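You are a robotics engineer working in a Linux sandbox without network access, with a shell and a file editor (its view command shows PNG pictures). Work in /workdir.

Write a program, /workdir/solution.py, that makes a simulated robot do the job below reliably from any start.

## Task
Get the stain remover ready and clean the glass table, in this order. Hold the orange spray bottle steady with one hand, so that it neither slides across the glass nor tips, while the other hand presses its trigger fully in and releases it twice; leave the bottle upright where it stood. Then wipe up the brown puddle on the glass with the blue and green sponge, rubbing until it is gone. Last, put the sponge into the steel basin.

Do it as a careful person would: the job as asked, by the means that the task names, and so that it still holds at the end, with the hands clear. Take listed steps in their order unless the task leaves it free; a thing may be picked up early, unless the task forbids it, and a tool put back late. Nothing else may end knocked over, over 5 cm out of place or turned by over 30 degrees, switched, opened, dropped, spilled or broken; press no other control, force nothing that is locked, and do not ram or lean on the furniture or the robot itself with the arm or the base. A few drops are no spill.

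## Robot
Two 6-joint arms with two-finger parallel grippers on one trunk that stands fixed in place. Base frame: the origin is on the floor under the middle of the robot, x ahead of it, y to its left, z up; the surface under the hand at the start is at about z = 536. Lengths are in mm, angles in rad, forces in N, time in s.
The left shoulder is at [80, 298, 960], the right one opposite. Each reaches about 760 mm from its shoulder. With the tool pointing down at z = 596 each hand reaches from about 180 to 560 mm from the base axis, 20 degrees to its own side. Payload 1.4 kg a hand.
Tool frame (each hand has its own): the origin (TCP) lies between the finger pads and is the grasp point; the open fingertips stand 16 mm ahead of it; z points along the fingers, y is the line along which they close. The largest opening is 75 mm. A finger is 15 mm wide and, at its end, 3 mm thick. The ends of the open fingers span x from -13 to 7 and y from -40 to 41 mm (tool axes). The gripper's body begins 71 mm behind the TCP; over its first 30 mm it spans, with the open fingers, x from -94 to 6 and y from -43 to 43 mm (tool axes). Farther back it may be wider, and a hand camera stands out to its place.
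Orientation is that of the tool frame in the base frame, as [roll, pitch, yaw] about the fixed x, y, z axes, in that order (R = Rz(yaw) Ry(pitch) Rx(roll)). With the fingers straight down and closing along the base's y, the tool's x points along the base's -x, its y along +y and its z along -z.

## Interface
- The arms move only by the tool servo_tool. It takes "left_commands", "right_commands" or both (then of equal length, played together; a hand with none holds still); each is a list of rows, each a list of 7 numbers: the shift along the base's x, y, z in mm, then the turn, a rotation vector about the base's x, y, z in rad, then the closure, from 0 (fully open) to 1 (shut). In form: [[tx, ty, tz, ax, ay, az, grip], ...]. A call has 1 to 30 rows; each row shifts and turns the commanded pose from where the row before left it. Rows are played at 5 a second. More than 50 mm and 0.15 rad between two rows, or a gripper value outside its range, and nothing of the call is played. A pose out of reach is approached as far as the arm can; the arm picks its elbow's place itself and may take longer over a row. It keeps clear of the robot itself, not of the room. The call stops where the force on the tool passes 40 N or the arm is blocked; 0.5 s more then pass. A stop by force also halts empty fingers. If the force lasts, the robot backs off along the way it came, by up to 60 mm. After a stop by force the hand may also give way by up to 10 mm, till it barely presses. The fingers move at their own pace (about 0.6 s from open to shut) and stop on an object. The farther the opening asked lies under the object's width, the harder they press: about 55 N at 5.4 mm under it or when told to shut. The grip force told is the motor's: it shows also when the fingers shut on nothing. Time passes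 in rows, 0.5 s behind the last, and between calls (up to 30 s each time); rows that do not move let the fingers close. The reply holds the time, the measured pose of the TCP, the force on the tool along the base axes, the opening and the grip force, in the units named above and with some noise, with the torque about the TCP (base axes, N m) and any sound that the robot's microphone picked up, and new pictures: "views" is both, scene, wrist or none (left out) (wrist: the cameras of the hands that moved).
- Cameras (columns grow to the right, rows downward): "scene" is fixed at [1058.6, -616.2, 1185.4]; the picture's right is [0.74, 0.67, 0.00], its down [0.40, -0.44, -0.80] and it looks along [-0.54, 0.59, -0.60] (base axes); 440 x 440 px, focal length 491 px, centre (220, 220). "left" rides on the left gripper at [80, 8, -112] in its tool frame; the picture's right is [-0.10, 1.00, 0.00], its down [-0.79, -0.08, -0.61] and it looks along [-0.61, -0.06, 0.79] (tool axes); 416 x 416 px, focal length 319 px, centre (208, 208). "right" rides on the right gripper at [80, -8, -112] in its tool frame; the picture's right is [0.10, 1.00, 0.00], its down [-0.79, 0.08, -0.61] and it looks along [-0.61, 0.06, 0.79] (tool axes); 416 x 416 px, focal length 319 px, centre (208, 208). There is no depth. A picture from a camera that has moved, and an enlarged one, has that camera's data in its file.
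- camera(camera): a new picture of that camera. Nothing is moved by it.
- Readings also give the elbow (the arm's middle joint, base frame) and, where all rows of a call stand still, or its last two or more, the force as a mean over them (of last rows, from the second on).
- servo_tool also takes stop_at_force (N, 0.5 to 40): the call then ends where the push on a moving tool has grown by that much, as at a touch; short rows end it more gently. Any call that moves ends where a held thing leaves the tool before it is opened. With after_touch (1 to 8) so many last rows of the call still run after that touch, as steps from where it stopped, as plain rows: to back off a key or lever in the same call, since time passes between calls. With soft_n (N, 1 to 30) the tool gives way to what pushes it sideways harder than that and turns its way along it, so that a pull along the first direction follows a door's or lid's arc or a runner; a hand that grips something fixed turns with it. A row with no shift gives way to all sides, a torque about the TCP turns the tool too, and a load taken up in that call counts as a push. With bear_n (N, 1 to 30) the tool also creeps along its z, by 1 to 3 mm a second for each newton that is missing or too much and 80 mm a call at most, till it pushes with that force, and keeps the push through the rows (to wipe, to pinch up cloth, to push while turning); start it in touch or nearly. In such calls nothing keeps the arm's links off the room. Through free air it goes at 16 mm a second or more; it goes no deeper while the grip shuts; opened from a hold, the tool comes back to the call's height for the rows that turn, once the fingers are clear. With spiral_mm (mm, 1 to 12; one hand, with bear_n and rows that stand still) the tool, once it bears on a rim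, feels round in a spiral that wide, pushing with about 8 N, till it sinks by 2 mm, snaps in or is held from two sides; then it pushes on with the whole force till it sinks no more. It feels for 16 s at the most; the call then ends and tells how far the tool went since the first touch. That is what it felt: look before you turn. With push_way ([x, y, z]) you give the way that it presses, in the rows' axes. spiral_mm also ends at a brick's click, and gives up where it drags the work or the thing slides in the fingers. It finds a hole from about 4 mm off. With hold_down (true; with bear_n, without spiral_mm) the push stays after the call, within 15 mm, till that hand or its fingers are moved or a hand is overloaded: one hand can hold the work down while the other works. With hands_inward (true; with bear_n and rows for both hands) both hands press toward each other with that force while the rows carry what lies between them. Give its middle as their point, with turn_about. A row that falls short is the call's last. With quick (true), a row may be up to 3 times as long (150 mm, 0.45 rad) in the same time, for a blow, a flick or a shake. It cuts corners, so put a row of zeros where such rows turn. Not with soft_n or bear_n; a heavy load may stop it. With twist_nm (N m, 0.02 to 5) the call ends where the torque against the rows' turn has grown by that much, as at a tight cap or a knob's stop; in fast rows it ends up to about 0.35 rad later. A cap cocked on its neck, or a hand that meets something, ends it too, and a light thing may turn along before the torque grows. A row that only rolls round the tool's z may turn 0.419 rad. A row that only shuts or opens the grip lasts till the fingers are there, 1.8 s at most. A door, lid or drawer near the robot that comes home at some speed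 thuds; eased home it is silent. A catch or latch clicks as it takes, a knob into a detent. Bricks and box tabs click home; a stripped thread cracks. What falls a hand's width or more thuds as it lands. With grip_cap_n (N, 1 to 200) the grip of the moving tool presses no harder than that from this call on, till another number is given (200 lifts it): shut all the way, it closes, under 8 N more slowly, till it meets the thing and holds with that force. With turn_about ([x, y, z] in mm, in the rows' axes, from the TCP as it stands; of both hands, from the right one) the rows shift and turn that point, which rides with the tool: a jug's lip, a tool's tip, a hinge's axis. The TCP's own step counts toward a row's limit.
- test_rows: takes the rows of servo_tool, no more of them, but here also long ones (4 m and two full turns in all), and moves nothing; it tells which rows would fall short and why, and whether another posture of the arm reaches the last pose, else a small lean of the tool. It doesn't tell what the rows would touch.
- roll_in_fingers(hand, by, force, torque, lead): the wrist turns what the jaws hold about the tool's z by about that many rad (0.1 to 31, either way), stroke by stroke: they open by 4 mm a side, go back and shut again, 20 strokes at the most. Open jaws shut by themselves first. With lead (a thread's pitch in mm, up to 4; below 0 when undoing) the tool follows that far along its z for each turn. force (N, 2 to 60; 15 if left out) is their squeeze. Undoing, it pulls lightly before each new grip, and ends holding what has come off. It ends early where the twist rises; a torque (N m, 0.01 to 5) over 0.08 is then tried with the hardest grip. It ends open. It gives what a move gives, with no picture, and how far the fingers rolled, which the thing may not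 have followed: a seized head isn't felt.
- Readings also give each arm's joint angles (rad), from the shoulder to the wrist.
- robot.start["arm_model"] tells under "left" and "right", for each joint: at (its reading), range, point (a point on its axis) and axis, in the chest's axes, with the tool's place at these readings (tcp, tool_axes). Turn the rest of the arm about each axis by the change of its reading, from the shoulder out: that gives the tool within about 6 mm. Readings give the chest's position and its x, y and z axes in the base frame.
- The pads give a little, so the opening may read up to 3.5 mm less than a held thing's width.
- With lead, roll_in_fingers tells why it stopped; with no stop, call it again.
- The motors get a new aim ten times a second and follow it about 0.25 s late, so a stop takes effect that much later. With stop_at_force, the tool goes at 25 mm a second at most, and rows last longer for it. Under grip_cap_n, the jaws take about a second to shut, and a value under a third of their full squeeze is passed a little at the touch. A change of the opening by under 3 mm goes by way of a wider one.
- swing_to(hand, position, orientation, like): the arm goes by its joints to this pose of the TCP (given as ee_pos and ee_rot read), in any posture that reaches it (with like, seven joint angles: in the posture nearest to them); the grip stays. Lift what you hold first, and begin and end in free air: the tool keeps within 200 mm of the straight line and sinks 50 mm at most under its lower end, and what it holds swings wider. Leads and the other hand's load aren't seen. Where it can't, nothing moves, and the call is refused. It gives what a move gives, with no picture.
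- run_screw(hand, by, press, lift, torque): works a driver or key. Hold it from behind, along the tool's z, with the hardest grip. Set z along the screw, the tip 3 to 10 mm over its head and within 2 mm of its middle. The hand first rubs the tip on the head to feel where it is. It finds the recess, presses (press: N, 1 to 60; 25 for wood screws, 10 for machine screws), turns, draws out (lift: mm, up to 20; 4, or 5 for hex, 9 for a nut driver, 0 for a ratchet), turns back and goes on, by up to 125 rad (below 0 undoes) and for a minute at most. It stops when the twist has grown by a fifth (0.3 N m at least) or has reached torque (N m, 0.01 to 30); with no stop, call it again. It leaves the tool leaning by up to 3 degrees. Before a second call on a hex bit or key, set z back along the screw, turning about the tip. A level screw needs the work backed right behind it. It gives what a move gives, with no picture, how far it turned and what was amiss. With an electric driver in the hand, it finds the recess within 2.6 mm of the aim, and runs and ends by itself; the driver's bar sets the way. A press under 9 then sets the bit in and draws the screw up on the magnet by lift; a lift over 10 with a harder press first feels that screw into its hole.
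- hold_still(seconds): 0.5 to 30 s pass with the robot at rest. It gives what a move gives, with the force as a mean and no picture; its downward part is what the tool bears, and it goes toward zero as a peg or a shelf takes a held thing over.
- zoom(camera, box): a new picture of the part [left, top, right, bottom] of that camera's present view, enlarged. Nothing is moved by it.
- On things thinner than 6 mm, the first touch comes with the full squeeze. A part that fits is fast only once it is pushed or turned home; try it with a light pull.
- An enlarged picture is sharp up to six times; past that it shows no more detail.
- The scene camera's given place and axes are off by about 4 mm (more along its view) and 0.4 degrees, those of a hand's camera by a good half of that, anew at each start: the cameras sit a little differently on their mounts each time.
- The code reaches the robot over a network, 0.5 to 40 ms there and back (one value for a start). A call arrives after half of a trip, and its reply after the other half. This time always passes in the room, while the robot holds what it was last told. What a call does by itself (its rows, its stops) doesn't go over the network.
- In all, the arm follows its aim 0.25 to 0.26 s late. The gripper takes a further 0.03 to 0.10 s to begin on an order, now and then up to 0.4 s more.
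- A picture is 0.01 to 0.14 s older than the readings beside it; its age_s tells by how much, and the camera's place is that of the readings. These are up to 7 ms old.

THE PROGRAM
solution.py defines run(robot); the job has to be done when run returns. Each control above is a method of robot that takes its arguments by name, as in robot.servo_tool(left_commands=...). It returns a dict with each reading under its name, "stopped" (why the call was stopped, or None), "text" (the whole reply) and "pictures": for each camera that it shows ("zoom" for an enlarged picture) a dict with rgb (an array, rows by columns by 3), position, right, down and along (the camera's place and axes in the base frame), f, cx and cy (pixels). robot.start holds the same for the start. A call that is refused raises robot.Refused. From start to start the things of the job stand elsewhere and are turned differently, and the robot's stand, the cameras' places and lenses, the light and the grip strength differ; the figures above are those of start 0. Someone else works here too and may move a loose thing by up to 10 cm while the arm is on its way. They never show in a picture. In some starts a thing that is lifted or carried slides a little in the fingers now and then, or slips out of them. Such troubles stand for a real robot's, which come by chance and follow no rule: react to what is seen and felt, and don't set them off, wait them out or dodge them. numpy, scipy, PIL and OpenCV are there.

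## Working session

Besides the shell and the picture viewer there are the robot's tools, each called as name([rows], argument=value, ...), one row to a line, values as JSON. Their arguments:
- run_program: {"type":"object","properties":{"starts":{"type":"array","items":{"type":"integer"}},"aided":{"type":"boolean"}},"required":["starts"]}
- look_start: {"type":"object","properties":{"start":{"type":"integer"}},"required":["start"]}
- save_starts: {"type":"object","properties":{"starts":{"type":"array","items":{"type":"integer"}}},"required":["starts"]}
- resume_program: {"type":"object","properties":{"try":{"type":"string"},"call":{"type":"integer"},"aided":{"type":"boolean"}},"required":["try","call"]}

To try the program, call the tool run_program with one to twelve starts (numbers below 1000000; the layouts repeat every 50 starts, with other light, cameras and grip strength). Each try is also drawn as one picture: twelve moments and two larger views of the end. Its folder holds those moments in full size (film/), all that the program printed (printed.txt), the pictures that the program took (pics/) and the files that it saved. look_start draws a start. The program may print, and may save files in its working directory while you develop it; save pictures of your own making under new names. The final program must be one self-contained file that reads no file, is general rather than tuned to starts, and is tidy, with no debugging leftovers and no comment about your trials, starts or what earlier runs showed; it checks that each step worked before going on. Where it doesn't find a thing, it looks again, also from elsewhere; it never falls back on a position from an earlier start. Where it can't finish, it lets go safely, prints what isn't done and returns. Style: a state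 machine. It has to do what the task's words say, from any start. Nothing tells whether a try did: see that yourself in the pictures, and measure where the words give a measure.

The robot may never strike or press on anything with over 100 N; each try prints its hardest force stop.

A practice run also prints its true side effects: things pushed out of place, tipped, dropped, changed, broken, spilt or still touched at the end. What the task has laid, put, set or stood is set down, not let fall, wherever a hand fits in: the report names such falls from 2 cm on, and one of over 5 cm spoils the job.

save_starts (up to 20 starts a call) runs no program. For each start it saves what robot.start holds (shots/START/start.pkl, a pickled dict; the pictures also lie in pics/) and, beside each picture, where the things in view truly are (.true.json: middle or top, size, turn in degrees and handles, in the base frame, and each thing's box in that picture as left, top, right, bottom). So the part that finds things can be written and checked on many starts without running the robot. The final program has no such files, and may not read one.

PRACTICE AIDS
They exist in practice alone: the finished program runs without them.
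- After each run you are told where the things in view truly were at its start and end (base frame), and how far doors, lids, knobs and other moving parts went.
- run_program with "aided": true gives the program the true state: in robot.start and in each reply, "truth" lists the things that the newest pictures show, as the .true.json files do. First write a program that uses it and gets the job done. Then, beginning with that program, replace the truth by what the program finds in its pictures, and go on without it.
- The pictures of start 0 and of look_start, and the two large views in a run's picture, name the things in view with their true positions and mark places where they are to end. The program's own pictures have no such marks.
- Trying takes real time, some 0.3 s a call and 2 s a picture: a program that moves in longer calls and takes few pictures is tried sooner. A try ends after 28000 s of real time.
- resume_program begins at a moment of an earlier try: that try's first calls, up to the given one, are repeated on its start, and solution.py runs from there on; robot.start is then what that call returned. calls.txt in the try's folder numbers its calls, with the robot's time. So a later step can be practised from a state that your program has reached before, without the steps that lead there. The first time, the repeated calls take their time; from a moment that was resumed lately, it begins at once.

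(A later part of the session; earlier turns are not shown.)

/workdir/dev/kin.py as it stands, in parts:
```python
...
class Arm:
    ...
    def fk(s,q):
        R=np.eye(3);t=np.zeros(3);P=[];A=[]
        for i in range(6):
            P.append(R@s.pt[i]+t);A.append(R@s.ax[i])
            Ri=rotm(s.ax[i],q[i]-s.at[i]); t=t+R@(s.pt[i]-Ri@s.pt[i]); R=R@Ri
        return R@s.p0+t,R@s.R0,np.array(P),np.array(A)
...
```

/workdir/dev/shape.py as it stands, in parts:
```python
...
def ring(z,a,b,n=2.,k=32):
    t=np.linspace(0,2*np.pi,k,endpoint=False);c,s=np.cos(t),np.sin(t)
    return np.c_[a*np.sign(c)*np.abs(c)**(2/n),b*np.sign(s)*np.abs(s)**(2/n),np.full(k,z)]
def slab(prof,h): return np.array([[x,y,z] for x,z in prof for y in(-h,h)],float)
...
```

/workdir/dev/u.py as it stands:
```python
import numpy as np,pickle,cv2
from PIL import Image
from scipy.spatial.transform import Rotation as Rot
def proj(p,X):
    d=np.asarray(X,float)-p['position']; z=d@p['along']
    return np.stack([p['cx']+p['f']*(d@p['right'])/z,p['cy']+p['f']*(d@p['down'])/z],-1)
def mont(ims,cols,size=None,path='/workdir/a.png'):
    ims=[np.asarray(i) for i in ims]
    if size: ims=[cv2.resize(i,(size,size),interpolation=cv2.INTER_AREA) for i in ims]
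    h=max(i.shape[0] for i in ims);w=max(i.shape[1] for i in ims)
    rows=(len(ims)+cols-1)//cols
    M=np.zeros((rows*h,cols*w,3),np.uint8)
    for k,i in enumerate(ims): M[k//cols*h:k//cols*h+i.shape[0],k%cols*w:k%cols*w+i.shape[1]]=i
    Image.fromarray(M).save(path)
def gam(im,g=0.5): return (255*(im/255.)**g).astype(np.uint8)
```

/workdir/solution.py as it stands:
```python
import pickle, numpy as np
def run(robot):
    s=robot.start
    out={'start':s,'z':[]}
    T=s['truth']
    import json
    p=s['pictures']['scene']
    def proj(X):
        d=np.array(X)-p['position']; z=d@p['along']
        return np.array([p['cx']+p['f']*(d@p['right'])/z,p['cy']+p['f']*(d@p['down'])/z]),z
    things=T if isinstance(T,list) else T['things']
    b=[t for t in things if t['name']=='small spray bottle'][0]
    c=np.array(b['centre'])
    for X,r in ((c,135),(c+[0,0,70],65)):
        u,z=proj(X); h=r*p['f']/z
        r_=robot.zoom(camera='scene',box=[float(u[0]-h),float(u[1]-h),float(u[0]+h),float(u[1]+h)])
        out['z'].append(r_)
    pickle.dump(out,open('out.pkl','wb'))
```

View /workdir/a.png

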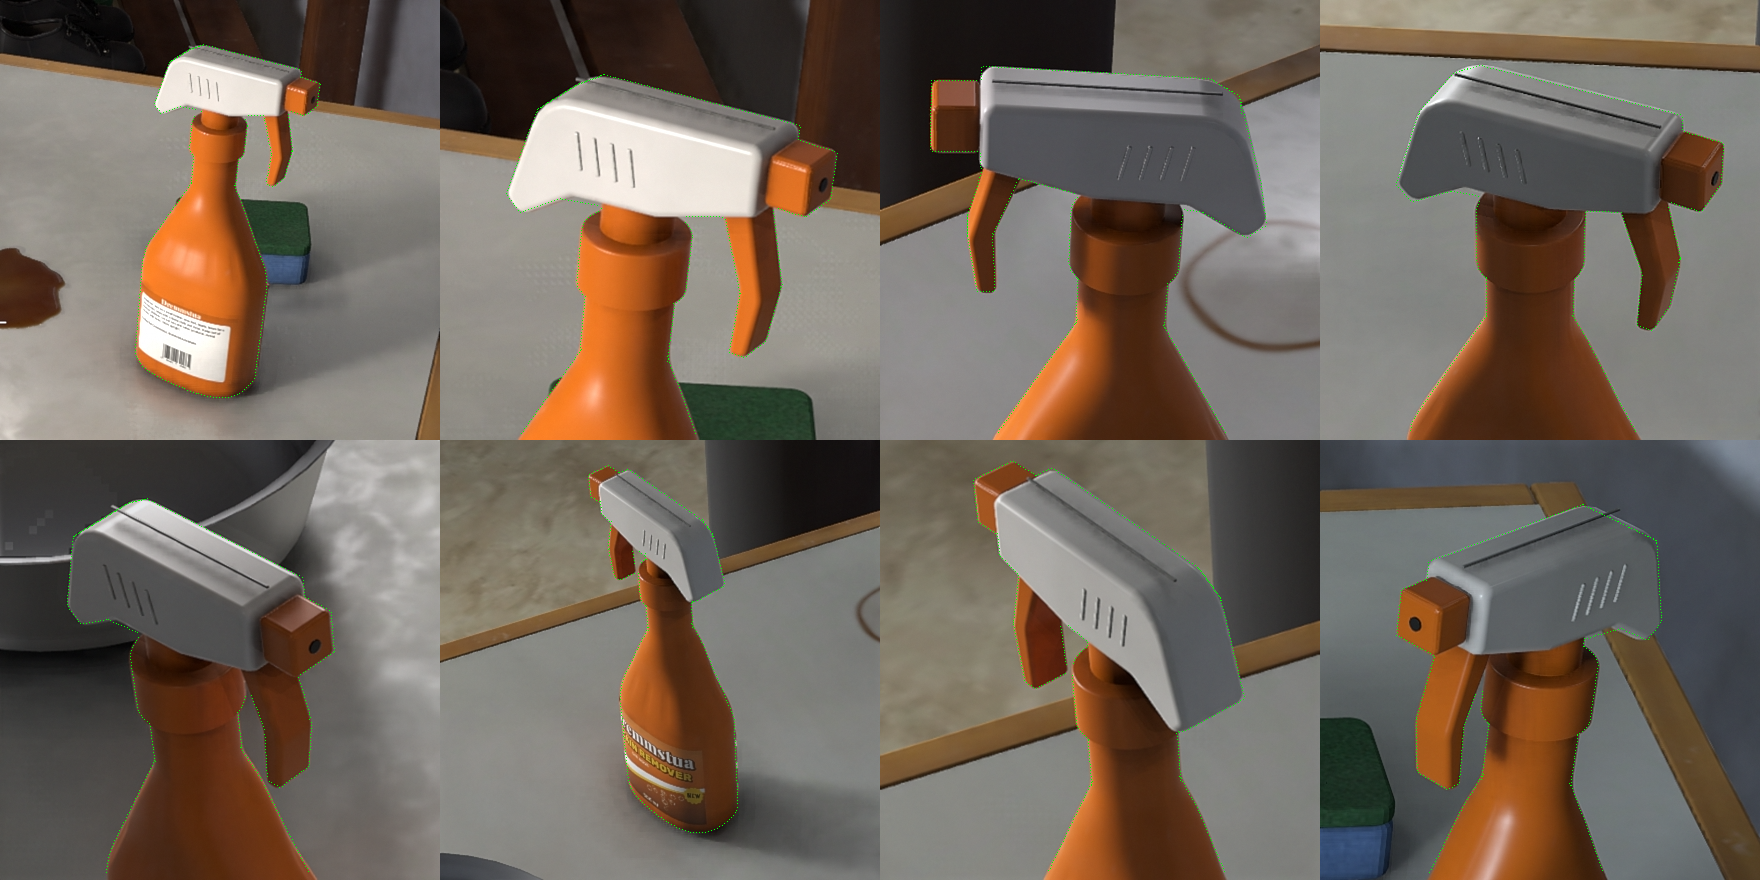

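```bash
cd /workdir; cat > dev/ik0.py <<'E'
import sys;sys.path.insert(0,'/workdir/dev')
from u import *
from kin import *
s=pickle.load(open('/workdir/shots/0/start.pkl','rb'))
for h in('left','right'):
    A=Arm(s,h)
    q=np.array([0,0,np.pi/2,0,np.pi/2,0.]);p,R,P,ax=A.fk(q);print(h,p.round(1));print(R.round(3));print(P.round(1));print(ax.round(3))
E
python3 dev/ik0.py
```

```text
left [ 565.3  300.1 1239.8]
[[-0. -0.  1.]
 [-0.  1.  0.]
 [-1. -0. -0.]]
[[  60.   300.1  918.9]
 [  80.   300.   959.8]
 [  80.   300.  1223.8]
 [ 325.   300.1 1283.8]
 [ 399.   300.1 1323.3]
 [ 434.3  300.1 1283.8]]
[[ 0.  0. -1.]
 [-0.  1.  0.]
 [-0.  1. -0.]
 [-0.  1.  0.]
 [ 0. -0.  1.]
 [-1. -0.  0.]]
right [ 565.2 -299.9 1239.9]
[[ 0. -0.  1.]
 [-0.  1.  0.]
 [-1. -0.  0.]]
[[  60.  -299.9  918.9]
 [  80.  -299.9  959.8]
 [  80.  -299.8 1223.8]
 [ 325.  -299.9 1283.8]
 [ 398.9 -299.9 1323.3]
 [ 434.3 -299.9 1283.8]]
[[ 0.  0.  1.]
 [ 0.  1.  0.]
 [ 0.  1.  0.]
 [ 0.  1.  0.]
 [ 0. -0. -1.]
 [ 1.  0.  0.]]
```

```bash
cd /workdir; cat > dev/aik.py <<'E'
import numpy as np
LO=np.array([-2.583,-1.536,0.035,-1.536,0.035,-2.059]);HI=np.array([3.019,2.059,3.054,1.536,3.107,2.059])
def ik(side,P,R):
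    z=R[...,2];x=R[...,0];W=P-166.3*z-44*x-np.array([60,300*side,960])
    phi=np.arctan2(W[...,1],W[...,0]);rad=np.stack([np.cos(phi),np.sin(phi),0*phi],-1);lat=np.stack([-np.sin(phi),np.cos(phi),0*phi],-1)
    zr=(z*rad).sum(-1);pitch=np.arctan2(-z[...,2],zr);th=np.arcsin(np.clip((z*lat).sum(-1),-1,1))
    r=np.hypot(W[...,0],W[...,1])-20-74*np.cos(pitch);h=W[...,2]+74*np.sin(pitch)
    d=np.hypot(r,h);L1,L2=264,252.2
    a=np.arccos(np.clip((L1**2+d*d-L2**2)/(2*L1*d),-1,1));e=np.arccos(np.clip((L1**2+L2**2-d*d)/(2*L1*L2),-1,1))
    q1=np.pi/2-np.arctan2(h,r)-a;q3=np.pi-e+np.arctan2(60,245);q4=pitch-q1-q3+np.pi/2
    dn=-np.sin(pitch)[...,None]*rad-np.cos(pitch)[...,None]*np.array([0,0,1])
    roll=np.arctan2((np.cross(dn,x)*z).sum(-1),(dn*x).sum(-1))
    q=np.stack([-side*phi,q1,q3,q4,np.pi/2+side*th,-side*roll],-1)
    return q,np.minimum(q-LO,HI-q).min(-1),L1+L2-d
def frame(z,x):
    return np.stack([x,np.cross(z,x),z],-1)
if __name__=='__main__':
    from u import *
    s=pickle.load(open('/workdir/shots/0/start.pkl','rb'))
    for h,sd in(('left',1),('right',-1)):
        print(ik(sd,np.array(s[h+'_ee_pos']),Rot.from_euler('xyz',s[h+'_ee_rot']).as_matrix()),s[h+'_joint angles'])
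    print(ik(1,np.array([468.4,190.1,715.9]),Rot.from_euler('xyz',[2.7,-0.009,1.407]).as_matrix()))
    rng=np.random.default_rng(0);N=3000
    B=np.c_[rng.uniform(350,650,N),rng.uniform(-140,200,N),np.full(N,536)];yaw=rng.uniform(0,2*np.pi,N)
    f=np.c_[np.cos(yaw),np.sin(yaw),0*yaw];up=np.array([0,0,1.]);l=np.cross(up,f)
    def pinch(side,s,a,t,cam):
        d=-s*l*np.cos(a)-f*np.sin(a);z=d*np.cos(t)-up*np.sin(t);x=cam*(d*np.sin(t)+up*np.cos(t));R=frame(z,x);P=B+12*f+158*up-8*z
        ok=1
        for back in(0,50):
            q,m,r=ik(side,P-back*z,R);ok=ok&(m>0.07)&(r>8)
        return ok
    def hold(side):
        ok=0
        for fl in(1,-1):
            for p in np.radians(np.arange(-50,51,10)):
                z=-up*np.cos(p)+f*np.sin(p);x=fl*(f*np.cos(p)+up*np.sin(p));R=frame(z,x);P=B+212*up;o=1
                for back in(0,50):
                    q,m,r=ik(side,P-back*z,R);o=o&(m>0.07)&(r>8)
                ok=ok|o
        return ok
    H={1:hold(1),-1:hold(-1)};print(H[1].mean(),H[-1].mean())
    for tmax in(0,10,15,20,25,30,35,40):
        row=[]
        for arange in([0],[0,10,20],[-15,0,10,20],[20],[20,30]):
            ok=0;ok2=0
            for side in(1,-1):
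                for s_ in(1,-1):
                    for a in np.radians(arange):
                        ok=ok|pinch(side,s_,a,np.radians(tmax),-1)&H[-side]
                        for t in(10,20,30,40): ok2=ok2|pinch(side,s_,a,np.radians(t),1)&H[-side]
            row.append((round(ok.mean(),2),round((ok|ok2).mean(),2)))
        print(tmax,[(float(a),float(b)) for a,b in row])
E
cd dev; python3 aik.py
```

```text
(array([0.11661304, 0.33132825, 1.73755515, 1.06852162, 1.57793263,
       0.11820724]), np.float64(0.46747838147662457), np.float64(137.9570286946087)) [0.117, 0.33, 0.0, 1.738, 1.068, 1.58, 0.119]
(array([0.46602712, 0.58126943, 1.57034981, 0.98478436, 1.56490376,
       0.46444216]), np.float64(0.5512156423144522), np.float64(109.95675988306203)) [0.466, 0.581, 0.0, 1.569, 0.986, 1.564, 0.464]
(array([ 0.40807348,  0.76278055,  2.08967869, -0.13914197,  1.6822861 ,
       -1.35280914]), np.float64(0.7061908603136182), np.float64(205.2887188809181))
0.808 0.729
0 [(0.2, 0.41), (0.32, 0.61), (0.41, 0.72), (0.18, 0.39), (0.26, 0.52)]
10 [(0.56, 0.67), (0.75, 0.8), (0.83, 0.86), (0.59, 0.67), (0.66, 0.73)]
15 [(0.67, 0.75), (0.82, 0.85), (0.88, 0.89), (0.69, 0.74), (0.74, 0.78)]
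20 [(0.75, 0.79), (0.85, 0.86), (0.89, 0.89), (0.75, 0.77), (0.78, 0.8)]
25 [(0.8, 0.82), (0.86, 0.86), (0.89, 0.89), (0.78, 0.79), (0.8, 0.81)]
30 [(0.82, 0.83), (0.86, 0.86), (0.88, 0.88), (0.8, 0.8), (0.81, 0.81)]
35 [(0.82, 0.82), (0.84, 0.84), (0.86, 0.86), (0.8, 0.8), (0.8, 0.8)]
40 [(0.81, 0.81), (0.82, 0.82), (0.84, 0.84), (0.78, 0.78), (0.79, 0.79)]
```

```bash
cd /workdir; cat > dev/clear.py <<'E'
import numpy as np,itertools
from scipy.spatial import ConvexHull,cKDTree
from shape import ring,slab
from scipy.spatial.transform import Rotation as Rot
head=ConvexHull(slab([(43.2,223.4),(43.2,202.8),(12.4,193.2),(-21,188),(-31.5,214),(-22.6,220)],12)).equations
tail=ConvexHull(slab([(-21,188),(-34.5,179),(-40,183.7),(-31.5,214),(-22.6,220)],12)).equations
noz=ConvexHull(slab([(44,206),(57.6,206),(57.6,221),(44,221)],7.5)).equations
body=ConvexHull(np.vstack([ring(74,41,26,2.6),ring(84,39.3,22.8,2.7),ring(124.7,18.6,17.1,2.3),ring(136.5,13.5,13.5)])).equations[::3]
def sd(E,P): return (P@E[:,:3].T+E[:,3]).max(-1).min(-1)
zz=np.arange(16,-40,-2.);xd=-5-0.83*(16-zz)
edge=np.r_[np.c_[xd,zz],np.c_[7+0*zz,zz],np.c_[np.arange(-5,7,2.),16+np.zeros(6)]]
th=np.interp(-edge[:,1],[-16,20,40],[3,8,17]);inn=np.interp(-edge[:,1],[-16,60],[0,4])
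def finger(sg,o): return np.r_[np.c_[edge[:,0],sg*(o/2+inn),edge[:,1]],np.c_[edge[:,0],sg*(o/2+th),edge[:,1]]]
def inside(x,z): return np.minimum(np.minimum(16-z,7-x),(x+5+0.83*(16-z))/1.3)
def trig(ang):
    p=np.array([[46.6,174.8],[45.6,168],[44.7,162],[43.7,155]])-[34.5,203];c,s=np.cos(ang),np.sin(ang)
    p=np.c_[c*p[:,0]+s*p[:,1],-s*p[:,0]+c*p[:,1]]+[34.5,203]
    return np.array([[x,y,z] for x,z in p for y in(-6,0,6)])
up=np.array([0,0,1.]);f=np.array([1.,0,0]);l=np.array([0,1.,0])
def ev(t,a,cam,roll,h,dep):
    d=-l*np.cos(a)-f*np.sin(a);z=d*np.cos(t)-up*np.sin(t);x=cam*(d*np.sin(t)+up*np.cos(t));y=np.cross(z,x);R=np.array([x,y,z]).T
    sg=np.sign(y@f);c=sg*y
    if roll:
        Q=Rot.from_rotvec(z*roll*np.sign(np.cross(z,c)[2])).as_matrix();R=Q@R;c=Q@c
    col=np.array([[-16.4*c[0],-16.4*c[1],k] for k in np.arange(162,179,4)]+[[-13.5*c[0],-13.5*c[1],k] for k in np.arange(142,161,4)])
    P0=h*up-z*dep
    m=[];span=None
    for ang in(0,np.radians(20)):
        T=trig(ang)
        Tl=(T-P0)@R;Cl=(col-P0)@R;it=inside(Tl[:,0],Tl[:,2]);ic=inside(Cl[:,0],Cl[:,2])
        m+= [it.max(),ic.max()-1]
        hi=((T-P0)@c)[it>min(-3,it.max()-1)].max();lo=((col-P0)@c)[ic>min(-3,ic.max()-1)].min()
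        P=P0+c*(hi+lo)/2
        for o in([75,hi-lo] if ang==0 else [hi-lo]):
            F=np.r_[finger(1,o),finger(-1,o)]@R.T+P
            m+=[sd(head,F),sd(tail,F),sd(noz,F),sd(body,F)]
        if ang==0: span=hi-lo
    return min(m),span
if __name__=='__main__':
  for cam,roll in((-1,0),(-1,10),(1,0)):
    print('cam',cam,'roll',roll)
    for t in(0,10,15,20,25,30,40):
        row=''
        for a in(-20,-10,0,10,20,30):
            b=max((ev(np.radians(t),np.radians(a),cam,np.radians(roll),h,dep),h,dep) for h in range(144,178,3) for dep in range(-4,14,2))
            row+='%5.1f(h%d d%2d s%d)'%(b[0][0],b[1],b[2],b[0][1])
        print('%2d'%t,row)
E
cd dev; time python3 clear.py
```

```text
cam -1 roll 0
 0  -0.3(h144 d-2 s59)  2.8(h150 d10 s61)  6.0(h150 d 8 s62)  7.0(h153 d 8 s62)  7.0(h153 d 8 s62)  6.5(h153 d 8 s59)
10  -2.7(h147 d 6 s59)  0.8(h147 d10 s60)  4.2(h147 d10 s61)  5.8(h150 d 8 s62)  4.8(h150 d10 s62)  3.4(h144 d-4 s59)
15  -4.0(h147 d 8 s59) -0.3(h147 d12 s60)  3.3(h147 d12 s62)  4.5(h150 d10 s62)  3.7(h147 d12 s62)  2.5(h144 d 6 s59)
20  -5.5(h144 d 8 s59) -2.1(h144 d12 s60)  2.2(h144 d12 s62)  3.8(h147 d12 s62)  1.9(h144 d12 s62)  0.1(h144 d 6 s59)
25  -4.9(h177 d-4 s62) -4.4(h144 d12 s61)  0.0(h144 d12 s63)  1.2(h144 d12 s62) -1.3(h144 d 4 s62) -1.8(h150 d-4 s59)
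30  -4.0(h171 d-4 s62) -5.1(h177 d-4 s63) -2.7(h144 d12 s63) -1.9(h144 d10 s63) -3.1(h144 d 4 s62) -0.5(h144 d 0 s59)
40  -2.5(h144 d-4 s62) -2.8(h144 d-4 s63) -2.8(h177 d-4 s62) -5.2(h177 d-4 s63) -4.2(h150 d12 s62) -1.0(h144 d12 s59)
cam -1 roll 10
 0   1.0(h147 d 4 s59)  4.0(h150 d10 s62)  5.7(h153 d 6 s64)  6.6(h153 d 6 s65)  5.2(h153 d 8 s63)  3.8(h150 d10 s61)
10  -0.9(h147 d 8 s60)  1.8(h150 d12 s62)  4.0(h153 d10 s64)  3.4(h150 d12 s64)  1.8(h150 d12 s63)  0.2(h147 d12 s60)
15  -2.0(h147 d10 s60)  0.5(h150 d12 s62)  3.5(h153 d12 s64)  1.8(h150 d12 s64) -0.5(h147 d12 s63) -2.9(h144 d12 s60)
20  -3.4(h144 d12 s58) -0.5(h147 d12 s64)  2.6(h150 d12 s64)  0.1(h147 d12 s64) -3.0(h144 d12 s63) -2.2(h168 d-4 s59)
25  -4.6(h165 d-4 s63) -2.4(h144 d12 s64)  0.4(h147 d12 s64) -2.5(h144 d12 s64) -3.8(h165 d-2 s62) -1.4(h162 d-4 s59)
30  -4.8(h159 d-2 s63) -4.8(h144 d10 s64) -2.4(h144 d12 s64) -6.3(h165 d 2 s63) -2.2(h147 d-4 s62) -0.1(h150 d-2 s59)
40  -5.0(h147 d 6 s64) -3.8(h177 d-4 s64) -4.0(h174 d-4 s64) -4.9(h147 d 8 s63) -2.0(h147 d10 s61)  1.1(h153 d12 s58)
cam 1 roll 0
 0   5.7(h165 d-2 s62)  6.6(h162 d 4 s62)  8.1(h165 d 4 s63)  8.0(h165 d 4 s63)  8.0(h165 d 4 s62)  7.9(h165 d 4 s59)
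10   5.6(h159 d 0 s60)  6.8(h159 d 4 s62)  7.6(h162 d 2 s61)  8.1(h165 d 2 s63)  9.0(h165 d 2 s62)  9.0(h165 d 2 s59)
15   4.9(h159 d-2 s60)  6.5(h156 d 6 s61)  7.0(h159 d 6 s62)  8.2(h162 d 2 s62)  8.9(h165 d 2 s62)  8.9(h165 d 2 s59)
20   4.8(h156 d 2 s60)  6.3(h156 d 4 s61)  7.0(h156 d 6 s62)  7.6(h162 d 2 s62)  8.3(h162 d 0 s62)  8.8(h165 d 2 s59)
25   3.5(h156 d 0 s60)  5.2(h156 d 0 s61)  7.3(h156 d 6 s62)  7.3(h156 d 6 s61)  8.9(h162 d 0 s62)  8.9(h162 d 0 s59)
30   1.6(h156 d 0 s59)  4.4(h153 d 8 s61)  6.3(h156 d 6 s62)  7.3(h156 d 6 s62)  8.2(h162 d-2 s62)  9.1(h162 d 0 s59)
40  -0.5(h153 d-4 s59)  2.7(h153 d 2 s61)  5.0(h150 d10 s61)  6.8(h156 d 6 s62)  7.6(h159 d 0 s62)  8.1(h162 d 0 s59)
real	0m38.129s
user	0m36.233s
sys	0m0.244s
```

```bash
mkdir -p /workdir/src; cd /workdir/src; cat > 10_geometry.py <<'E'
import itertools
from dataclasses import dataclass

import cv2
import numpy as np
from scipy.optimize import least_squares
from scipy.spatial.transform import Rotation

TABLE_Z = 536.0
X, Y, UP = np.eye(3)


# --------------------------------------------------------------------------- geometry

def pose(rotation=None, position=(0, 0, 0)):
    """A 4 x 4 rigid transform."""
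    result = np.eye(4)
    if rotation is not None:
        result[:3, :3] = rotation
    result[:3, 3] = position
    return result


def turn(vector):
    return Rotation.from_rotvec(np.asarray(vector, float)).as_matrix()


def turn_between(first, second):
    """The rotation vector that takes the first pose's axes to the second's."""
    return Rotation.from_matrix(second[:3, :3] @ first[:3, :3].T).as_rotvec()


def tool_axes(z, x):
    return np.column_stack([x, np.cross(z, x), z])


def apply(transform, points):
    return np.asarray(points, float) @ transform[:3, :3].T + transform[:3, 3]


def shifted(transform, offset):
    return pose(transform[:3, :3], transform[:3, 3] + offset)


def backed(tool, distance):
    """The tool pose drawn back along its fingers."""
    return shifted(tool, -distance * tool[:3, 2])


def standing(x, y, yaw):
    return pose(turn(yaw * UP), (x, y, TABLE_Z))


def heading(transform):
    return np.arctan2(transform[1, 0], transform[0, 0])


def between(first, second, share):
    return pose(turn(share * turn_between(first, second)) @ first[:3, :3],
                first[:3, 3] + share * (second[:3, 3] - first[:3, 3]))


def distance(first, second):
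    return float(np.linalg.norm(first[:3, 3] - second[:3, 3]))


def angle(first, second):
    return float(np.linalg.norm(turn_between(first, second)))


E
cat > 20_arm.py <<'E'
# --------------------------------------------------------------------------- arm model

JOINTS = [0, 1, 3, 4, 5, 6]
OPEN = 75.0


def hand_balls(opening, side):
    """Balls (x, y, z, radius) that cover a hand, in its tool frame."""
    finger = [(1, 2, 10, 7), (-4, 3, -4, 11), (-4, 6, -26, 12), (-26, 6, -28, 12),
              (-8, 14, -55, 17), (-42, 14, -56, 17), (-78, 14, -62, 17)]
    balls = [(x, s * (opening / 2 + y), z, r) for x, y, z, r in finger for s in (-1, 1)]
    balls += [(x, y, -82, 20) for x in (-12, -44, -76) for y in (-25, 25)]
    balls += [(-44, 0, -115, 32), (-82, 0, -104, 18), (-44, 0, -160, 35),
              (15, 0, -128, 10), (48, 4 * side, -127, 12), (85, 8 * side, -126, 19)]
    return np.array(balls, float)


class Arm:
    """Closed-form kinematics of one arm: base yaw, three pitch joints, wrist yaw and roll."""

    UPPER, FORE, FORE_BEND = 264.0, 252.2, np.arctan2(60, 245)
    SHOULDER, LINK, WRIST = 20.0, 74.0, np.array([-44.0, 0.0, -166.3])

    def __init__(self, start, name):
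        model = start["arm_model"][name]
        self.side = 1 if name == "left" else -1
        self.low, self.high = np.array(model["range"])[JOINTS].T
        self.root = np.array(start["chest position"]) + [*model["point"][0][:2], 0.0]

    def solve(self, tool):
        """The joint angles for a tool pose, and the room (rad) left to limits and full stretch."""
        x, z = tool[:3, 0], tool[:3, 2]
        wrist = apply(tool, self.WRIST) - self.root
        azimuth = np.arctan2(wrist[1], wrist[0])
        out = np.array([np.cos(azimuth), np.sin(azimuth), 0.0])
        pitch = np.arctan2(-z[2], z @ out)
        yaw = np.arcsin(np.clip(z[1] * out[0] - z[0] * out[1], -1, 1))
        reach = np.hypot(wrist[0], wrist[1]) - self.SHOULDER - self.LINK * np.cos(pitch)
        rise = wrist[2] + self.LINK * np.sin(pitch)
        span = np.hypot(reach, rise)
        a, b = self.UPPER, self.FORE
        shoulder = np.pi / 2 - np.arctan2(rise, reach) - np.arccos(
            np.clip((a * a + span * span - b * b) / (2 * a * span), -1, 1))
        elbow = self.FORE_BEND + np.arccos(np.clip((span * span - a * a - b * b) / (2 * a * b), -1, 1))
        under = -np.sin(pitch) * out - np.cos(pitch) * UP
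        roll = np.arctan2(np.cross(under, x) @ z, under @ x)
        q = np.array([-self.side * azimuth, shoulder, elbow, pitch - shoulder - elbow + np.pi / 2,
                      np.pi / 2 + self.side * yaw, -self.side * roll])
        room = min((q - self.low).min(), (self.high - q).min(), (a + b - span) / 100, 1.45 - abs(yaw))
        return q, room

    def chain(self, q):
        """The tool pose, and the shoulder, elbow, forearm corner, wrist motors as points."""
        azimuth = -self.side * q[0]
        out = np.array([np.cos(azimuth), np.sin(azimuth), 0.0])
        left = np.array([-out[1], out[0], 0.0])

        def along(pitch):
            return np.cos(pitch) * out - np.sin(pitch) * UP

        fore = q[1] + q[2] - np.pi / 2
        pitch, yaw, roll = fore + q[3], self.side * (q[4] - np.pi / 2), -self.side * q[5]
        shoulder = self.root + self.SHOULDER * out
        elbow = shoulder + self.UPPER * along(q[1] - np.pi / 2)
        bend = elbow + self.FORE * along(fore - self.FORE_BEND)
        wrist = bend + self.LINK * along(pitch)
        z, under = np.cos(yaw) * along(pitch) + np.sin(yaw) * left, along(pitch + np.pi / 2)
        axes = tool_axes(z, np.cos(roll) * under + np.sin(roll) * np.cross(z, under))
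        corner = bend - 200 * along(fore)
        return pose(axes, wrist - axes @ self.WRIST), (shoulder, elbow, corner, bend, wrist - 40 * under)

    def tool(self, q):
        return self.chain(q)[0]

    def balls(self, q, opening=OPEN, load=None):
        """Balls that cover the hand, what it holds (given in the tool frame) and the links."""
        tool, (shoulder, elbow, corner, bend, motor) = self.chain(q)
        hand = hand_balls(opening, self.side)
        if load is not None:
            hand = np.vstack([hand, load])
        links = [(*motor, 40), (*bend, 46), (*elbow, 52)]
        links += [(*(bend + s * (corner - bend)), 40) for s in (0.25, 0.5, 0.75, 1.0)]
        links += [(*(elbow + s * (shoulder - elbow)), 48) for s in (0.25, 0.5)]
        return np.vstack([placed(tool, hand), links])


def placed(transform, balls):
    return np.column_stack([apply(transform, balls[:, :3]), balls[:, 3]])


def gap(first, second):
    """The least distance between two sets of balls."""
    if len(second) == 0:
        return np.inf
    apart = np.linalg.norm(first[:, None, :3] - second[None, :, :3], axis=2)
    return float((apart - first[:, None, 3] - second[None, :, 3]).min())


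def headroom(balls):
    return float((balls[:, 2] - balls[:, 3]).min() - TABLE_Z)


TRUNK = np.array([(70, y, 880, 75) for y in range(-350, 351, 70)]
                 + [(0, 0, z, 80) for z in range(560, 1300, 70)], float)


def plan_route(arm, begin, end, obstacles, opening, load, margin=22.0):
    """Joint angles in small steps from begin to end that keep clear of the obstacles, or None."""
    def clearance(q):
        balls = arm.balls(q, opening, load)
        return min(gap(balls, obstacles), headroom(balls))

    def leg(first, second):
        steps = int(np.abs(second - first).max() / 0.04) + 1
        return [first + (second - first) * k / steps for k in range(1, steps + 1)]

    ends = [(arm.tool(q), clearance(q)) for q in (begin, end)]

    def is_clear(q):
        tool = arm.tool(q)
        needed = min([margin] + [room - 3 + 0.15 * distance(tool, at) for at, room in ends])
        return clearance(q) >= needed

    def raised(tool, height):
        for inward in (0, 40, 80):
            toward = (arm.root - tool[:3, 3]) * [1, 1, 0]
            q, room = arm.solve(shifted(tool, height * UP + inward * toward / np.linalg.norm(toward)))
            if room > 0.03:
                return [q]
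        return []

    def detours():
        yield []
        for first, second in ((0, 60), (60, 0), (60, 60), (0, 130), (130, 0), (130, 130), (220, 220), (300, 300)):
            yield [q for (at, _), height in zip(ends, (first, second)) if height for q in raised(at, height)]
        chance = np.random.default_rng(0)
        for attempt in range(400):
            spread = 0.2 + attempt / 600
            shares = [0.5] if attempt % 2 else [0.25, 0.75]
            yield [np.clip(begin + s * (end - begin) + chance.normal(0, spread, 6), arm.low + 0.15, arm.high - 0.15)
                   for s in shares]

    for stops in detours():
        if any(arm.solve(arm.tool(q))[1] < 0.02 or not is_clear(q) for q in stops):
            continue
        path = [q for a, b in itertools.pairwise([begin, *stops, end]) for q in leg(a, b)]
        if all(is_clear(q) for q in path[::2]) and all(is_clear(q) for q in path[1::2]):
            return path
    return None


E
cat > 30_vision.py <<'E'
# --------------------------------------------------------------------------- pictures

class View:
    """One picture with its camera; `seen` is false where the robot hides the room."""

    def __init__(self, picture):
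        self.origin = np.array(picture["position"], float)
        self.axes = np.array([picture["right"], picture["down"], picture["along"]], float)
        self.focal = picture["f"]
        self.centre = np.array([picture["cx"], picture["cy"]], float)
        self.colour = cv2.GaussianBlur(np.asarray(picture["rgb"], np.float32), (0, 0), 0.8)
        self.size = np.array(self.colour.shape[1::-1])
        self.seen = np.ones(self.colour.shape[:2], np.float32)
        red, green, blue = cv2.split(self.colour)
        self.tints = {
            "orange": ramp((red - green) / (red + green + 12), 0.10, 0.22),
            "green": ramp((green - np.maximum(red, blue)) / (green + np.maximum(red, blue) + 12), 0.03, 0.12),
            "blue": ramp((blue - red) / (blue + red + 12), 0.10, 0.22),
            "brown": ramp((red - blue) / (red + blue + 12), 0.18, 0.36),
        }
        self.tints["sponge"] = np.maximum(self.tints["green"], self.tints["blue"])

    def depth(self, points):
        return (np.asarray(points, float) - self.origin) @ self.axes[2]

    def project(self, points):
        local = (np.asarray(points, float) - self.origin) @ self.axes.T
        return self.centre + self.focal * local[..., :2] / np.maximum(local[..., 2:], 1.0)

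    def rays(self, pixels):
        flat = (np.asarray(pixels, float) - self.centre) / self.focal
        return np.concatenate([flat, np.ones_like(flat[..., :1])], -1) @ self.axes

    def on_level(self, pixels, height):
        rays = self.rays(pixels)
        return self.origin + rays * (height - self.origin[2]) / rays[..., 2:]

    def sample(self, image, pixels):
        """The image at these pixels (any array of pairs); zero outside it."""
        flat = (np.asarray(pixels).reshape(-1, 2) - 0.5).astype(np.float32)
        count, width = len(flat), 1024
        grid = np.resize(flat, (count // width + 1, width, 2))
        values = cv2.remap(image, grid, None, cv2.INTER_LINEAR).reshape(-1, *image.shape[2:])
        return values[:count].reshape(np.shape(pixels)[:-1] + image.shape[2:])

    def hull(self, points):
        pixels = self.project(points)
        index = cv2.convexHull(pixels.astype(np.float32), returnPoints=False)[:, 0]
        return index, pixels[index]

    def paint(self, canvas, points, value):
        corners = np.clip(self.hull(points)[1] - 0.5, -20000, 20000)
        cv2.fillConvexPoly(canvas, np.round(corners * 16).astype(np.int32), value, cv2.LINE_8, 4)

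    def hide_own_hand(self, tool, opening):
        hidden = np.zeros(self.seen.shape, np.uint8)
        for part in hand_solids(opening):
            self.paint(hidden, apply(tool, part), 1)
        grow = 2 * int(0.02 * self.focal) + 1
        self.seen[cv2.dilate(hidden, np.ones((grow, grow), np.uint8)) > 0] = 0

    def hide_balls(self, balls):
        for *centre, radius in balls:
            depth = self.depth(centre)
            if depth > radius:
                pixel = np.round(self.project(centre)).astype(int)
                cv2.circle(self.seen, tuple(map(int, pixel)), int(self.focal * (radius + 4) / depth), 0, -1)


def ramp(values, low, high):
    return np.clip((values - low) / (high - low), 0, 1).astype(np.float32)


def hand_solids(opening):
    """Convex pieces of the fingers and the palm, in the tool frame."""
    levels = [(16, -5, 0, 3), (-20, -35, 2, 8), (-40, -55, 3, 17), (-58, -94, 4, 27), (-72, -94, 4, 27)]
    solids = [np.array([(x, s * (opening / 2 + y), z) for z, far, inner, outer in pair
                        for x in (far, 7) for y in (inner, outer)], float)
              for pair in itertools.pairwise(levels) for s in (-1, 1)]
    return solids + [np.array(list(itertools.product((-94, 6), (-66, 66), (-70, -92))), float)]


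# --------------------------------------------------------------------------- shapes and their fit

def ring(z, a, b, power=2.0, count=32):
    steps = np.linspace(0, 2 * np.pi, count, endpoint=False)
    cos, sin = np.cos(steps), np.sin(steps)
    return np.column_stack([a * np.sign(cos) * np.abs(cos) ** (2 / power),
                            b * np.sign(sin) * np.abs(sin) ** (2 / power), np.full(count, float(z))])


def tube(radius, low, high):
    return np.vstack([ring(low, radius, radius, count=24), ring(high, radius, radius, count=24)])


def slab(profile, half_width):
    return np.array([(x, y, z) for x, z in profile for y in (-half_width, half_width)], float)


@dataclass
class Shape:
    """A thing as convex parts (tint or None, corners), standing on its origin."""

    parts: list
    tint: str
    middle: tuple
    balls: np.ndarray


def bottle_shape():
    body = np.vstack([ring(0, 38.7, 24.1, 2.6), ring(4, 40.8, 26, 2.6), ring(74.4, 40.8, 26, 2.6),
                      ring(84.2, 39.3, 22.8, 2.7), ring(124.7, 18.6, 17.1, 2.3), ring(136.5, 13.5, 13.5)])
    orange = [body, tube(13.5, 135, 163), tube(16.4, 161.7, 179.6), tube(11.2, 179, 195),
              slab([(44, 206.1), (57.6, 206.1), (57.6, 220.8), (44, 220.8)], 7.3),
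              slab([(30.1, 202), (39.5, 202), (46.6, 174.8), (39.7, 174.8)], 6.1),
              slab([(38.5, 155), (43.7, 155), (46.6, 174.8), (39.7, 174.8)], 6.1)]
    crown = [(-21, 188.1), (-31.5, 213.9), (-22.6, 219.8)]
    head = [slab(crown + [(43.2, 223.4), (43.2, 202.8), (12.4, 193.2)], 10.9),
            slab(crown + [(-34.5, 179.1), (-40, 183.7)], 10.9)]
    balls = [(x, 0, z, 29) for x in (-15, 15) for z in (18, 45, 72)]
    balls += [(0, 0, 102, 29), (0, 0, 135, 17), (0, 0, 168, 18), (42, 0, 165, 11), (38, 0, 190, 12),
              (-30, 0, 192, 16), (-18, 0, 208, 18), (5, 0, 208, 19), (28, 0, 211, 18), (48, 0, 213, 13)]
    return Shape([("orange", part) for part in orange] + [(None, part) for part in head],
                 "orange", (0, 0, 150), np.array(balls, float))


def sponge_shape():
    solid = np.vstack([ring(z, 45 - inset, 30 - inset, 12, 40) for z, inset in ((0, 2), (3, 0), (30, 0), (32, 1.5))])
    balls = [(x, y, 16, 19) for x in (-30, 0, 30) for y in (-15, 15)]
    return Shape([("sponge", solid)], "sponge", (0, 0, 16), np.array(balls, float))


BOTTLE, SPONGE = bottle_shape(), sponge_shape()
SPONGE_WIDTH, SPONGE_HEIGHT = 60.0, 32.0


def silhouette(shape, view, place, tinted_only=False):
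    mask = np.zeros(view.seen.shape, np.uint8)
    for tint, corners in shape.parts:
        view.paint(mask, apply(place, corners), int(tint is not None or not tinted_only))
    return mask


def outline(shape, view, place, spacing=4.0):
    """Points of the shape (own frame) on its visible outline, their normals, and which are tinted."""
    covered = silhouette(shape, view, place).astype(np.float32)
    points, normals, tinted = [], [], []
    for tint, corners in shape.parts:
        index, pixels = view.hull(apply(place, corners))
        edges = np.roll(pixels, -1, 0) - pixels
        lengths = np.linalg.norm(edges, axis=1) + 1e-9
        marks = np.concatenate([[0], np.cumsum(lengths)])
        along = np.arange(spacing / 2, marks[-1], max(spacing, marks[-1] / 400))
        k = np.searchsorted(marks, along, "right") - 1
        share = ((along - marks[k]) / lengths[k])[:, None]
        points.append(corners[index[k]] * (1 - share) + corners[np.roll(index, -1)[k]] * share)
        normals.append(np.column_stack([edges[k, 1], -edges[k, 0]]) / lengths[k, None])
        tinted.append(np.full(len(k), tint is not None))
    points, normals, tinted = np.vstack(points), np.vstack(normals), np.concatenate(tinted)
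    probes = view.project(apply(place, points))[:, None] + np.array([-4, 2.5, 5])[:, None] * normals[:, None]
    keep = (view.sample(covered, probes[:, 1:]).max(1) < 0.3) & (view.sample(view.seen, probes).min(1) > 0.99)
    return points[keep], normals[keep], tinted[keep]


def find_edges(view, tint, pixels, normals, tinted, reach):
    """How far along each normal the picture's edge lies, and how sure that is."""
    steps = np.arange(-reach - 2, reach + 2.1, 0.5)
    line = pixels[:, None] + steps[None, :, None] * normals[:, None]
    tone, colour = view.sample(view.tints[tint], line), view.sample(view.colour, line)
    seen = view.sample(view.seen, line) > 0.99
    contrast = np.linalg.norm(colour[:, 2:-6] - colour[:, 6:-2], axis=2) / 60
    drop = np.clip(tone[:, :-8] - tone[:, 8:], 0, 1) * np.sqrt(contrast)
    strength = np.where(tinted[:, None], drop, contrast) * (seen[:, :-8] & seen[:, 8:])
    strength *= np.exp(-0.5 * (steps[4:-4] / reach) ** 2)
    best = strength.max(1)
    return steps[4:-4][strength.argmax(1)], np.clip(2 * best, 0, 1) * (best > 0.08)


def fit_shape(shape, view, guess, spread, reaches=(20, 14, 10, 7, 5, 4, 3, 3)):
    """Moves the guess till the shape's outline lies on the picture's edges.

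    `spread` tells how far the guess may be off: three shifts (mm) and three turns (rad).
    Gives the place and the share of the tinted outline that was found there.
    """
    pivot = apply(guess, shape.middle)
    state = np.zeros(6)

    def moved(change):
        rotation = turn(change[3:])
        return pose(rotation, pivot + change[:3] - rotation @ pivot) @ guess

    found = 0.0
    for reach in reaches:
        place = moved(state * spread)
        points, normals, tinted = outline(shape, view, place)
        if tinted.sum() < 15:
            return guess, 0.0
        pixels = view.project(apply(place, points))
        offsets, weights = find_edges(view, shape.tint, pixels, normals, tinted, reach)
        found = float(np.mean(((np.abs(offsets) < 2) & (weights > 0))[tinted]))
        weights = weights * np.where(tinted, 1.0, 0.6 * (reach < 6))
        targets, scale = pixels + offsets[:, None] * normals, max(1.0, reach / 4)

        def misfit(trial):
            error = ((view.project(apply(moved(trial * spread), points)) - targets) * normals).sum(1) / scale
            return np.concatenate([0.5 * weights * error / (1 + error ** 2) ** 0.4, trial])

        state = least_squares(misfit, state, max_nfev=8).x
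    return moved(state * spread), found


def slide_onto(shape, view, guess, reach):
    """The guess shifted across the view, by up to `reach` pixels, onto the shape's tint."""
    small = 2
    mask = silhouette(shape, view, guess, tinted_only=True).astype(np.float32)
    pattern = mask - 0.6 * cv2.dilate(mask, np.ones((25, 25), np.uint8)) * (1 - mask)
    image = (view.tints[shape.tint] - 0.25) * view.seen
    pattern, image = (cv2.resize(a, None, fx=1 / small, fy=1 / small, interpolation=cv2.INTER_AREA)
                      for a in (pattern, image))
    pad = int(reach / small)
    scores = cv2.matchTemplate(cv2.copyMakeBorder(image, pad, pad, pad, pad, cv2.BORDER_CONSTANT), pattern,
                               cv2.TM_CCORR)
    offset = (np.array(cv2.minMaxLoc(scores)[3]) - pad) * small
    depth = view.depth(apply(guess, shape.middle))
    return shifted(guess, offset * depth / view.focal @ view.axes[:2])


E
cd ..; cat > build.sh <<'E'
#!/bin/bash
cd /workdir; cat "$@" > solution.py; python3 -m py_compile solution.py
E
chmod +x build.sh; cat src/10* src/20* src/30* > dev/lib.py; cat > dev/plan0.py <<'E'
from lib import *
import pickle,time,collections
s=pickle.load(open('/workdir/shots/0/start.pkl','rb'))
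A={h:Arm(s,h) for h in('left','right')}
for h in A:
    T=pose(Rotation.from_euler('xyz',[2.7,-0.009,1.407]).as_matrix(),[468.4,190.1*A[h].side,715.9]);q,r=A[h].solve(T);print(np.abs(A[h].tool(q)-T).max())
holds=[]
for p in range(-80,81,10):
    for fl in(1,-1):
        if fl*p>30: continue
        a=np.radians(p);z=-UP*np.cos(a)+X*np.sin(a);x=fl*(X*np.cos(a)+UP*np.sin(a))
        for xb in(5,):
            holds.append(((p,fl),pose(tool_axes(z,x),np.array([xb-p/8,0,210])-5*z)))
pin=[]
tab={-1:{(0,0):(6,150,8),(0,10):(7,153,8),(0,20):(7,153,8),(0,30):(6.5,153,8),(0,-10):(2.8,150,10),(10,0):(4.2,147,10),(10,10):(5.8,150,8),(10,20):(4.8,150,10),(15,0):(3.3,147,12),(15,10):(4.5,150,10),(15,20):(3.7,147,12),(20,10):(3.8,147,12),(20,0):(2.2,144,12),(20,20):(1.9,144,12),(10,-10):(0.8,147,10),(5,-10):(2,150,10),(5,0):(5,150,8),(5,10):(6,150,8),(5,20):(6,150,8),(5,30):(5,150,8)},
 1:{(t,a):(7-(a<0)*2,160,4) for t in(0,10,20,30,40) for a in(-10,0,10,20,30)}}
for cam in tab:
  for (t,a),(m,h,dep) in tab[cam].items():
    for sd in(1,-1):
        tt,aa=np.radians([t,a]);d=-sd*Y*np.cos(aa)-X*np.sin(aa);z=d*np.cos(tt)-UP*np.sin(tt);x=cam*(d*np.sin(tt)+UP*np.cos(tt));c=X*np.cos(aa)-sd*Y*np.sin(aa)
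        pin.append(((cam,t,a,sd),m,pose(tool_axes(z,x),h*UP-dep*z+14*c)))
import json
real=[json.load(open(f'/workdir/shots/{i}/pics/000_scene.true.json'))['things'][0]['centre'] for i in range(30)]
def opts(B,L,back):
    out={}
    for h in A:
        out[h]=[]
        for o in L:
            T=B@o[-1];q,r=A[h].solve(T)
            if r>0.06 and A[h].solve(backed(T,back))[1]>0.03: out[h].append((o,A[h].balls(q,24 if L is holds else 75),r))
    return out
for c in real:
    row=''
    for yaw in range(0,360,15):
        B=standing(c[0],c[1],np.radians(yaw));B=shifted(B,-8.3*B[:3,0]);H=opts(B,holds,45);P=opts(B,pin,40);best=None
        for h,p in(('left','right'),('right','left')):
            for o,b,r in sorted(P[p],key=lambda o:-o[0][1]):
                if best and o[1]<=best: break
                if any(gap(b,b2)>5 for _,b2,_ in H[h]): best=o[1];break
        row+='  -' if best is None else '%3d'%round(best)
    print(c[:2],row)
E
cd dev; time python3 plan0.py
```

```text
1.1368683772161603e-13
1.1368683772161603e-13
[575.0, 165.0]   5  7  7  7  5  4  2  6  7  7  7  7  7  7  5  2  -  -  7  7  7  7  7  4
[434.0, -18.0]   7  7  7  7  7  7  7  6  7  7  7  7  6  7  7  7  7  6  7  7  7  5  7  7
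[602.0, 59.0]   3  6  7  7  6  6  6  7  7  7  7  7  7  7  6  6  1  6  7  7  7  7  7  6
[479.0, -30.0]   7  7  6  5  7  7  7  6  7  7  7  7  7  7  7  4  7  6  7  7  7  5  7  7
[534.0, -51.0]   7  7  7  6  6  6  6  7  4  7  6  7  7  7  6  6  6  7  7  6  4  6  7  7
[508.0, -33.0]   7  7  7  6  4  7  6  6  7  7  7  7  7  7  7  4  5  6  7  7  7  5  7  7
[565.0, -3.0]   7  7  7  7  6  6  7  7  6  6  6  7  7  7  6  6  6  7  7  6  6  7  7  7
[518.0, -47.0]   7  7  7  6  5  7  6  7  7  7  7  7  7  7  7  5  6  7  7  7  4  5  7  7
[587.0, 7.0]   6  7  7  7  6  6  6  7  6  6  6  7  7  7  6  6  6  7  6  6  6  7  7  7
[597.0, 39.0]   4  7  7  7  6  6  6  7  7  6  7  7  7  7  6  6  6  7  7  6  7  7  7  6
[459.0, 33.0]   7  7  7  5  7  7  7  6  7  7  7  7  7  7  7  7  7  6  7  7  7  7  6  7
[489.0, 36.0]   7  7  7  5  7  7  7  6  5  4  7  7  7  7  7  7  7  6  7  7  4  5  6  7
[538.0, 40.0]   7  7  7  6  4  7  7  7  6  6  7  7  7  7  6  7  4  7  7  6  6  6  7  7
[525.0, -83.0]   7  7  7  6  6  7  6  7  7  6  7  7  7  7  6  6  7  7  7  6  4  6  7  7
[626.0, -24.0]   -  6  7  7  7  7  -  5  6  6  7  7  7  7  7  7  7  7  -  6  7  7  7  6
[364.0, -34.0]   7  7  7  7  7  7  7  7  7  7  7  7  7  7  7  7  7  7  7  7  7  7  7  7
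[593.0, 28.0]   5  7  7  7  6  6  6  7  7  6  6  7  7  7  6  6  6  7  6  6  6  7  7  7
[541.0, 5.0]   7  7  7  6  5  4  7  6  5  4  6  7  7  7  7  4  5  6  7  4  5  6  7  7
[444.0, -39.0]   7  7  7  7  7  7  7  6  7  7  7  7  7  7  7  7  7  6  7  7  7  5  7  7
[472.0, -128.0]   7  7  7  6  6  7  7  7  7  7  7  7  7  7  6  6  7  7  7  5  2  5  7  7
[591.0, 164.0]   5  7  7  7  6  4  -  4  7  7  7  7  6  7  5  2  1  -  7  7  7  7  6  2
[410.0, -121.0]   7  7  5  4  7  7  7  7  7  7  7  6  7  7  4  5  7  7  7  7  -  2  7  7
[562.0, 96.0]   7  7  7  6  5  4  7  7  7  7  6  7  7  7  6  6  -  -  7  6  7  7  7  7
[517.0, 49.0]   7  7  7  5  4  7  7  7  6  5  7  7  7  7  7  7  7  7  6  7  5  6  7  7
[449.0, -118.0]   7  7  6  5  4  7  6  7  7  7  7  7  7  7  4  6  6  7  7  7  -  4  7  7
[641.0, 29.0]   -  5  7  7  7  7  -  6  7  7  7  7  7  7  7  6  7  2  -  7  7  7  6  3
[475.0, 150.0]   7  7  7  7  2  5  7  7  7  6  6  7  7  7  7  6  7  7  7  7  6  6  7  7
[403.0, -105.0]   7  7  7  4  7  7  7  7  7  7  7  6  7  7  7  4  7  7  7  7  5  2  7  7
[554.0, 195.0]   -  7  7  7  5  4  -  4  7  7  7  7  7  7  5  1  -  5  7  7  7  7  7  4
[580.0, -32.0]   6  7  7  7  6  6  6  6  6  6  6  7  7  7  6  6  6  7  7  6  6  7  7  7
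real	0m52.562s
user	0m51.488s
sys	0m0.260s
```

```bash
cd /workdir; cat > dev/exp_fric.py <<'E'
def run(robot):
    import pickle
    s=robot.start;log=[]
    rd=lambda r,h:pose(Rotation.from_euler('xyz',r[h+'_ee_rot']).as_matrix(),r[h+'_ee_pos'])
    A={h:Arm(s,h) for h in('left','right')};cmd={h:rd(s,h) for h in A}
    def go(T,nmin=1,hold=0):
        n=max(nmin,*[int(max(distance(cmd[h],T[h])/35,angle(cmd[h],T[h])/0.13))+1 for h in A])
        rows={h+'_commands':[[*((T[h][:3,3]-cmd[h][:3,3])/n),*(turn_between(cmd[h],T[h])/n),0]]*n+[[0]*7]*hold for h in A}
        r=robot.servo_tool(**rows);cmd.update(T)
        for h in A: log.append((h,T[h],rd(r,h),A[h].solve(T[h])[0],np.array(r[h+'_joint angles'])[JOINTS],r[h+'_contact_force'],r['time'],r['stopped']))
    rng=np.random.default_rng(0)
    D=np.diag([-1.,1,-1])
    for p,t,y in(((420,330,760),0,0),((580,330,720),70,0.4),((350,330,700),20,0)):
        base={h:pose(turn(UP*y*A[h].side)@turn(-Y*np.radians(t))@D,np.array(p)*[1,A[h].side,1]) for h in A}
        go(base);go(base,hold=4)
        q0={h:A[h].solve(base[h])[0] for h in A}
        sg=rng.choice([-1,1],6)
        for a in [0.01,0.02,0.03,0.04,0.06,0.055,0.05,0.045,0.04,0.035,0.03,0.025,0.02,0.01,0,-0.05,-0.04,-0.03,-0.02,-0.01,0,0.05,0]:
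            go({h:A[h].tool(q0[h]+sg*a) for h in A})
        go(cmd,hold=10)
    pickle.dump(log,open('out.pkl','wb'))
E
./build.sh src/10* src/20* dev/exp_fric.py
```

```text
(no output)
```

run_program(starts=[1,7], aided=true)

```text
start 1: the program ran to its end; ended at 73 s after 78 calls; force stops 0; side effects: sponge was laid on the spill, not wiped over it; picture: runs/008_start1/film.png
truly, at the start (base frame, mm): small spray bottle middle [434.0, -18.0, 648.0], turned 135.0 degrees; small spray bottle trigger middle [456.0, -40.0, 716.0], turned to -0.0 degrees (shut 0.0, open 20.0); sponge middle [524.0, 149.0, 552.0]; steel basin middle [487.0, -317.0, 575.0], turned -162.0 degrees
truly, at the end (base frame, mm): small spray bottle middle [434.0, -18.0, 648.0], turned 135.0 degrees; small spray bottle trigger middle [456.0, -40.0, 716.0], turned to -0.0 degrees (shut 0.0, open 20.0); sponge middle [524.0, 149.0, 552.0]; steel basin middle [487.0, -317.0, 575.0], turned -162.0 degrees
truly, parts that move: small spray bottle trigger turns from 0 (shut) to 20 (open) degrees: -0 at the start, -0 to -0 on the way, -0 at the end

start 7: the program ran to its end; ended at 72 s after 78 calls; force stops 0; side effects: sponge was laid on the spill, not wiped over it; picture: runs/008_start7/film.png
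truly, at the start (base frame, mm): small spray bottle middle [518.0, -47.0, 648.0], turned -125.0 degrees; small spray bottle trigger middle [536.0, -22.0, 716.0], turned to -0.0 degrees (shut 0.0, open 20.0); sponge middle [531.0, 223.0, 552.0]; steel basin middle [658.0, -276.0, 575.0], turned 48.0 degrees
truly, at the end (base frame, mm): small spray bottle middle [518.0, -47.0, 648.0], turned -125.0 degrees; small spray bottle trigger middle [536.0, -22.0, 716.0], turned to -0.0 degrees (shut 0.0, open 20.0); sponge middle [531.0, 223.0, 552.0]; steel basin middle [658.0, -276.0, 575.0], turned 48.0 degrees
truly, parts that move: small spray bottle trigger turns from 0 (shut) to 20 (open) degrees: -0 at the start, -0 to -0 on the way, -0 at the end
```

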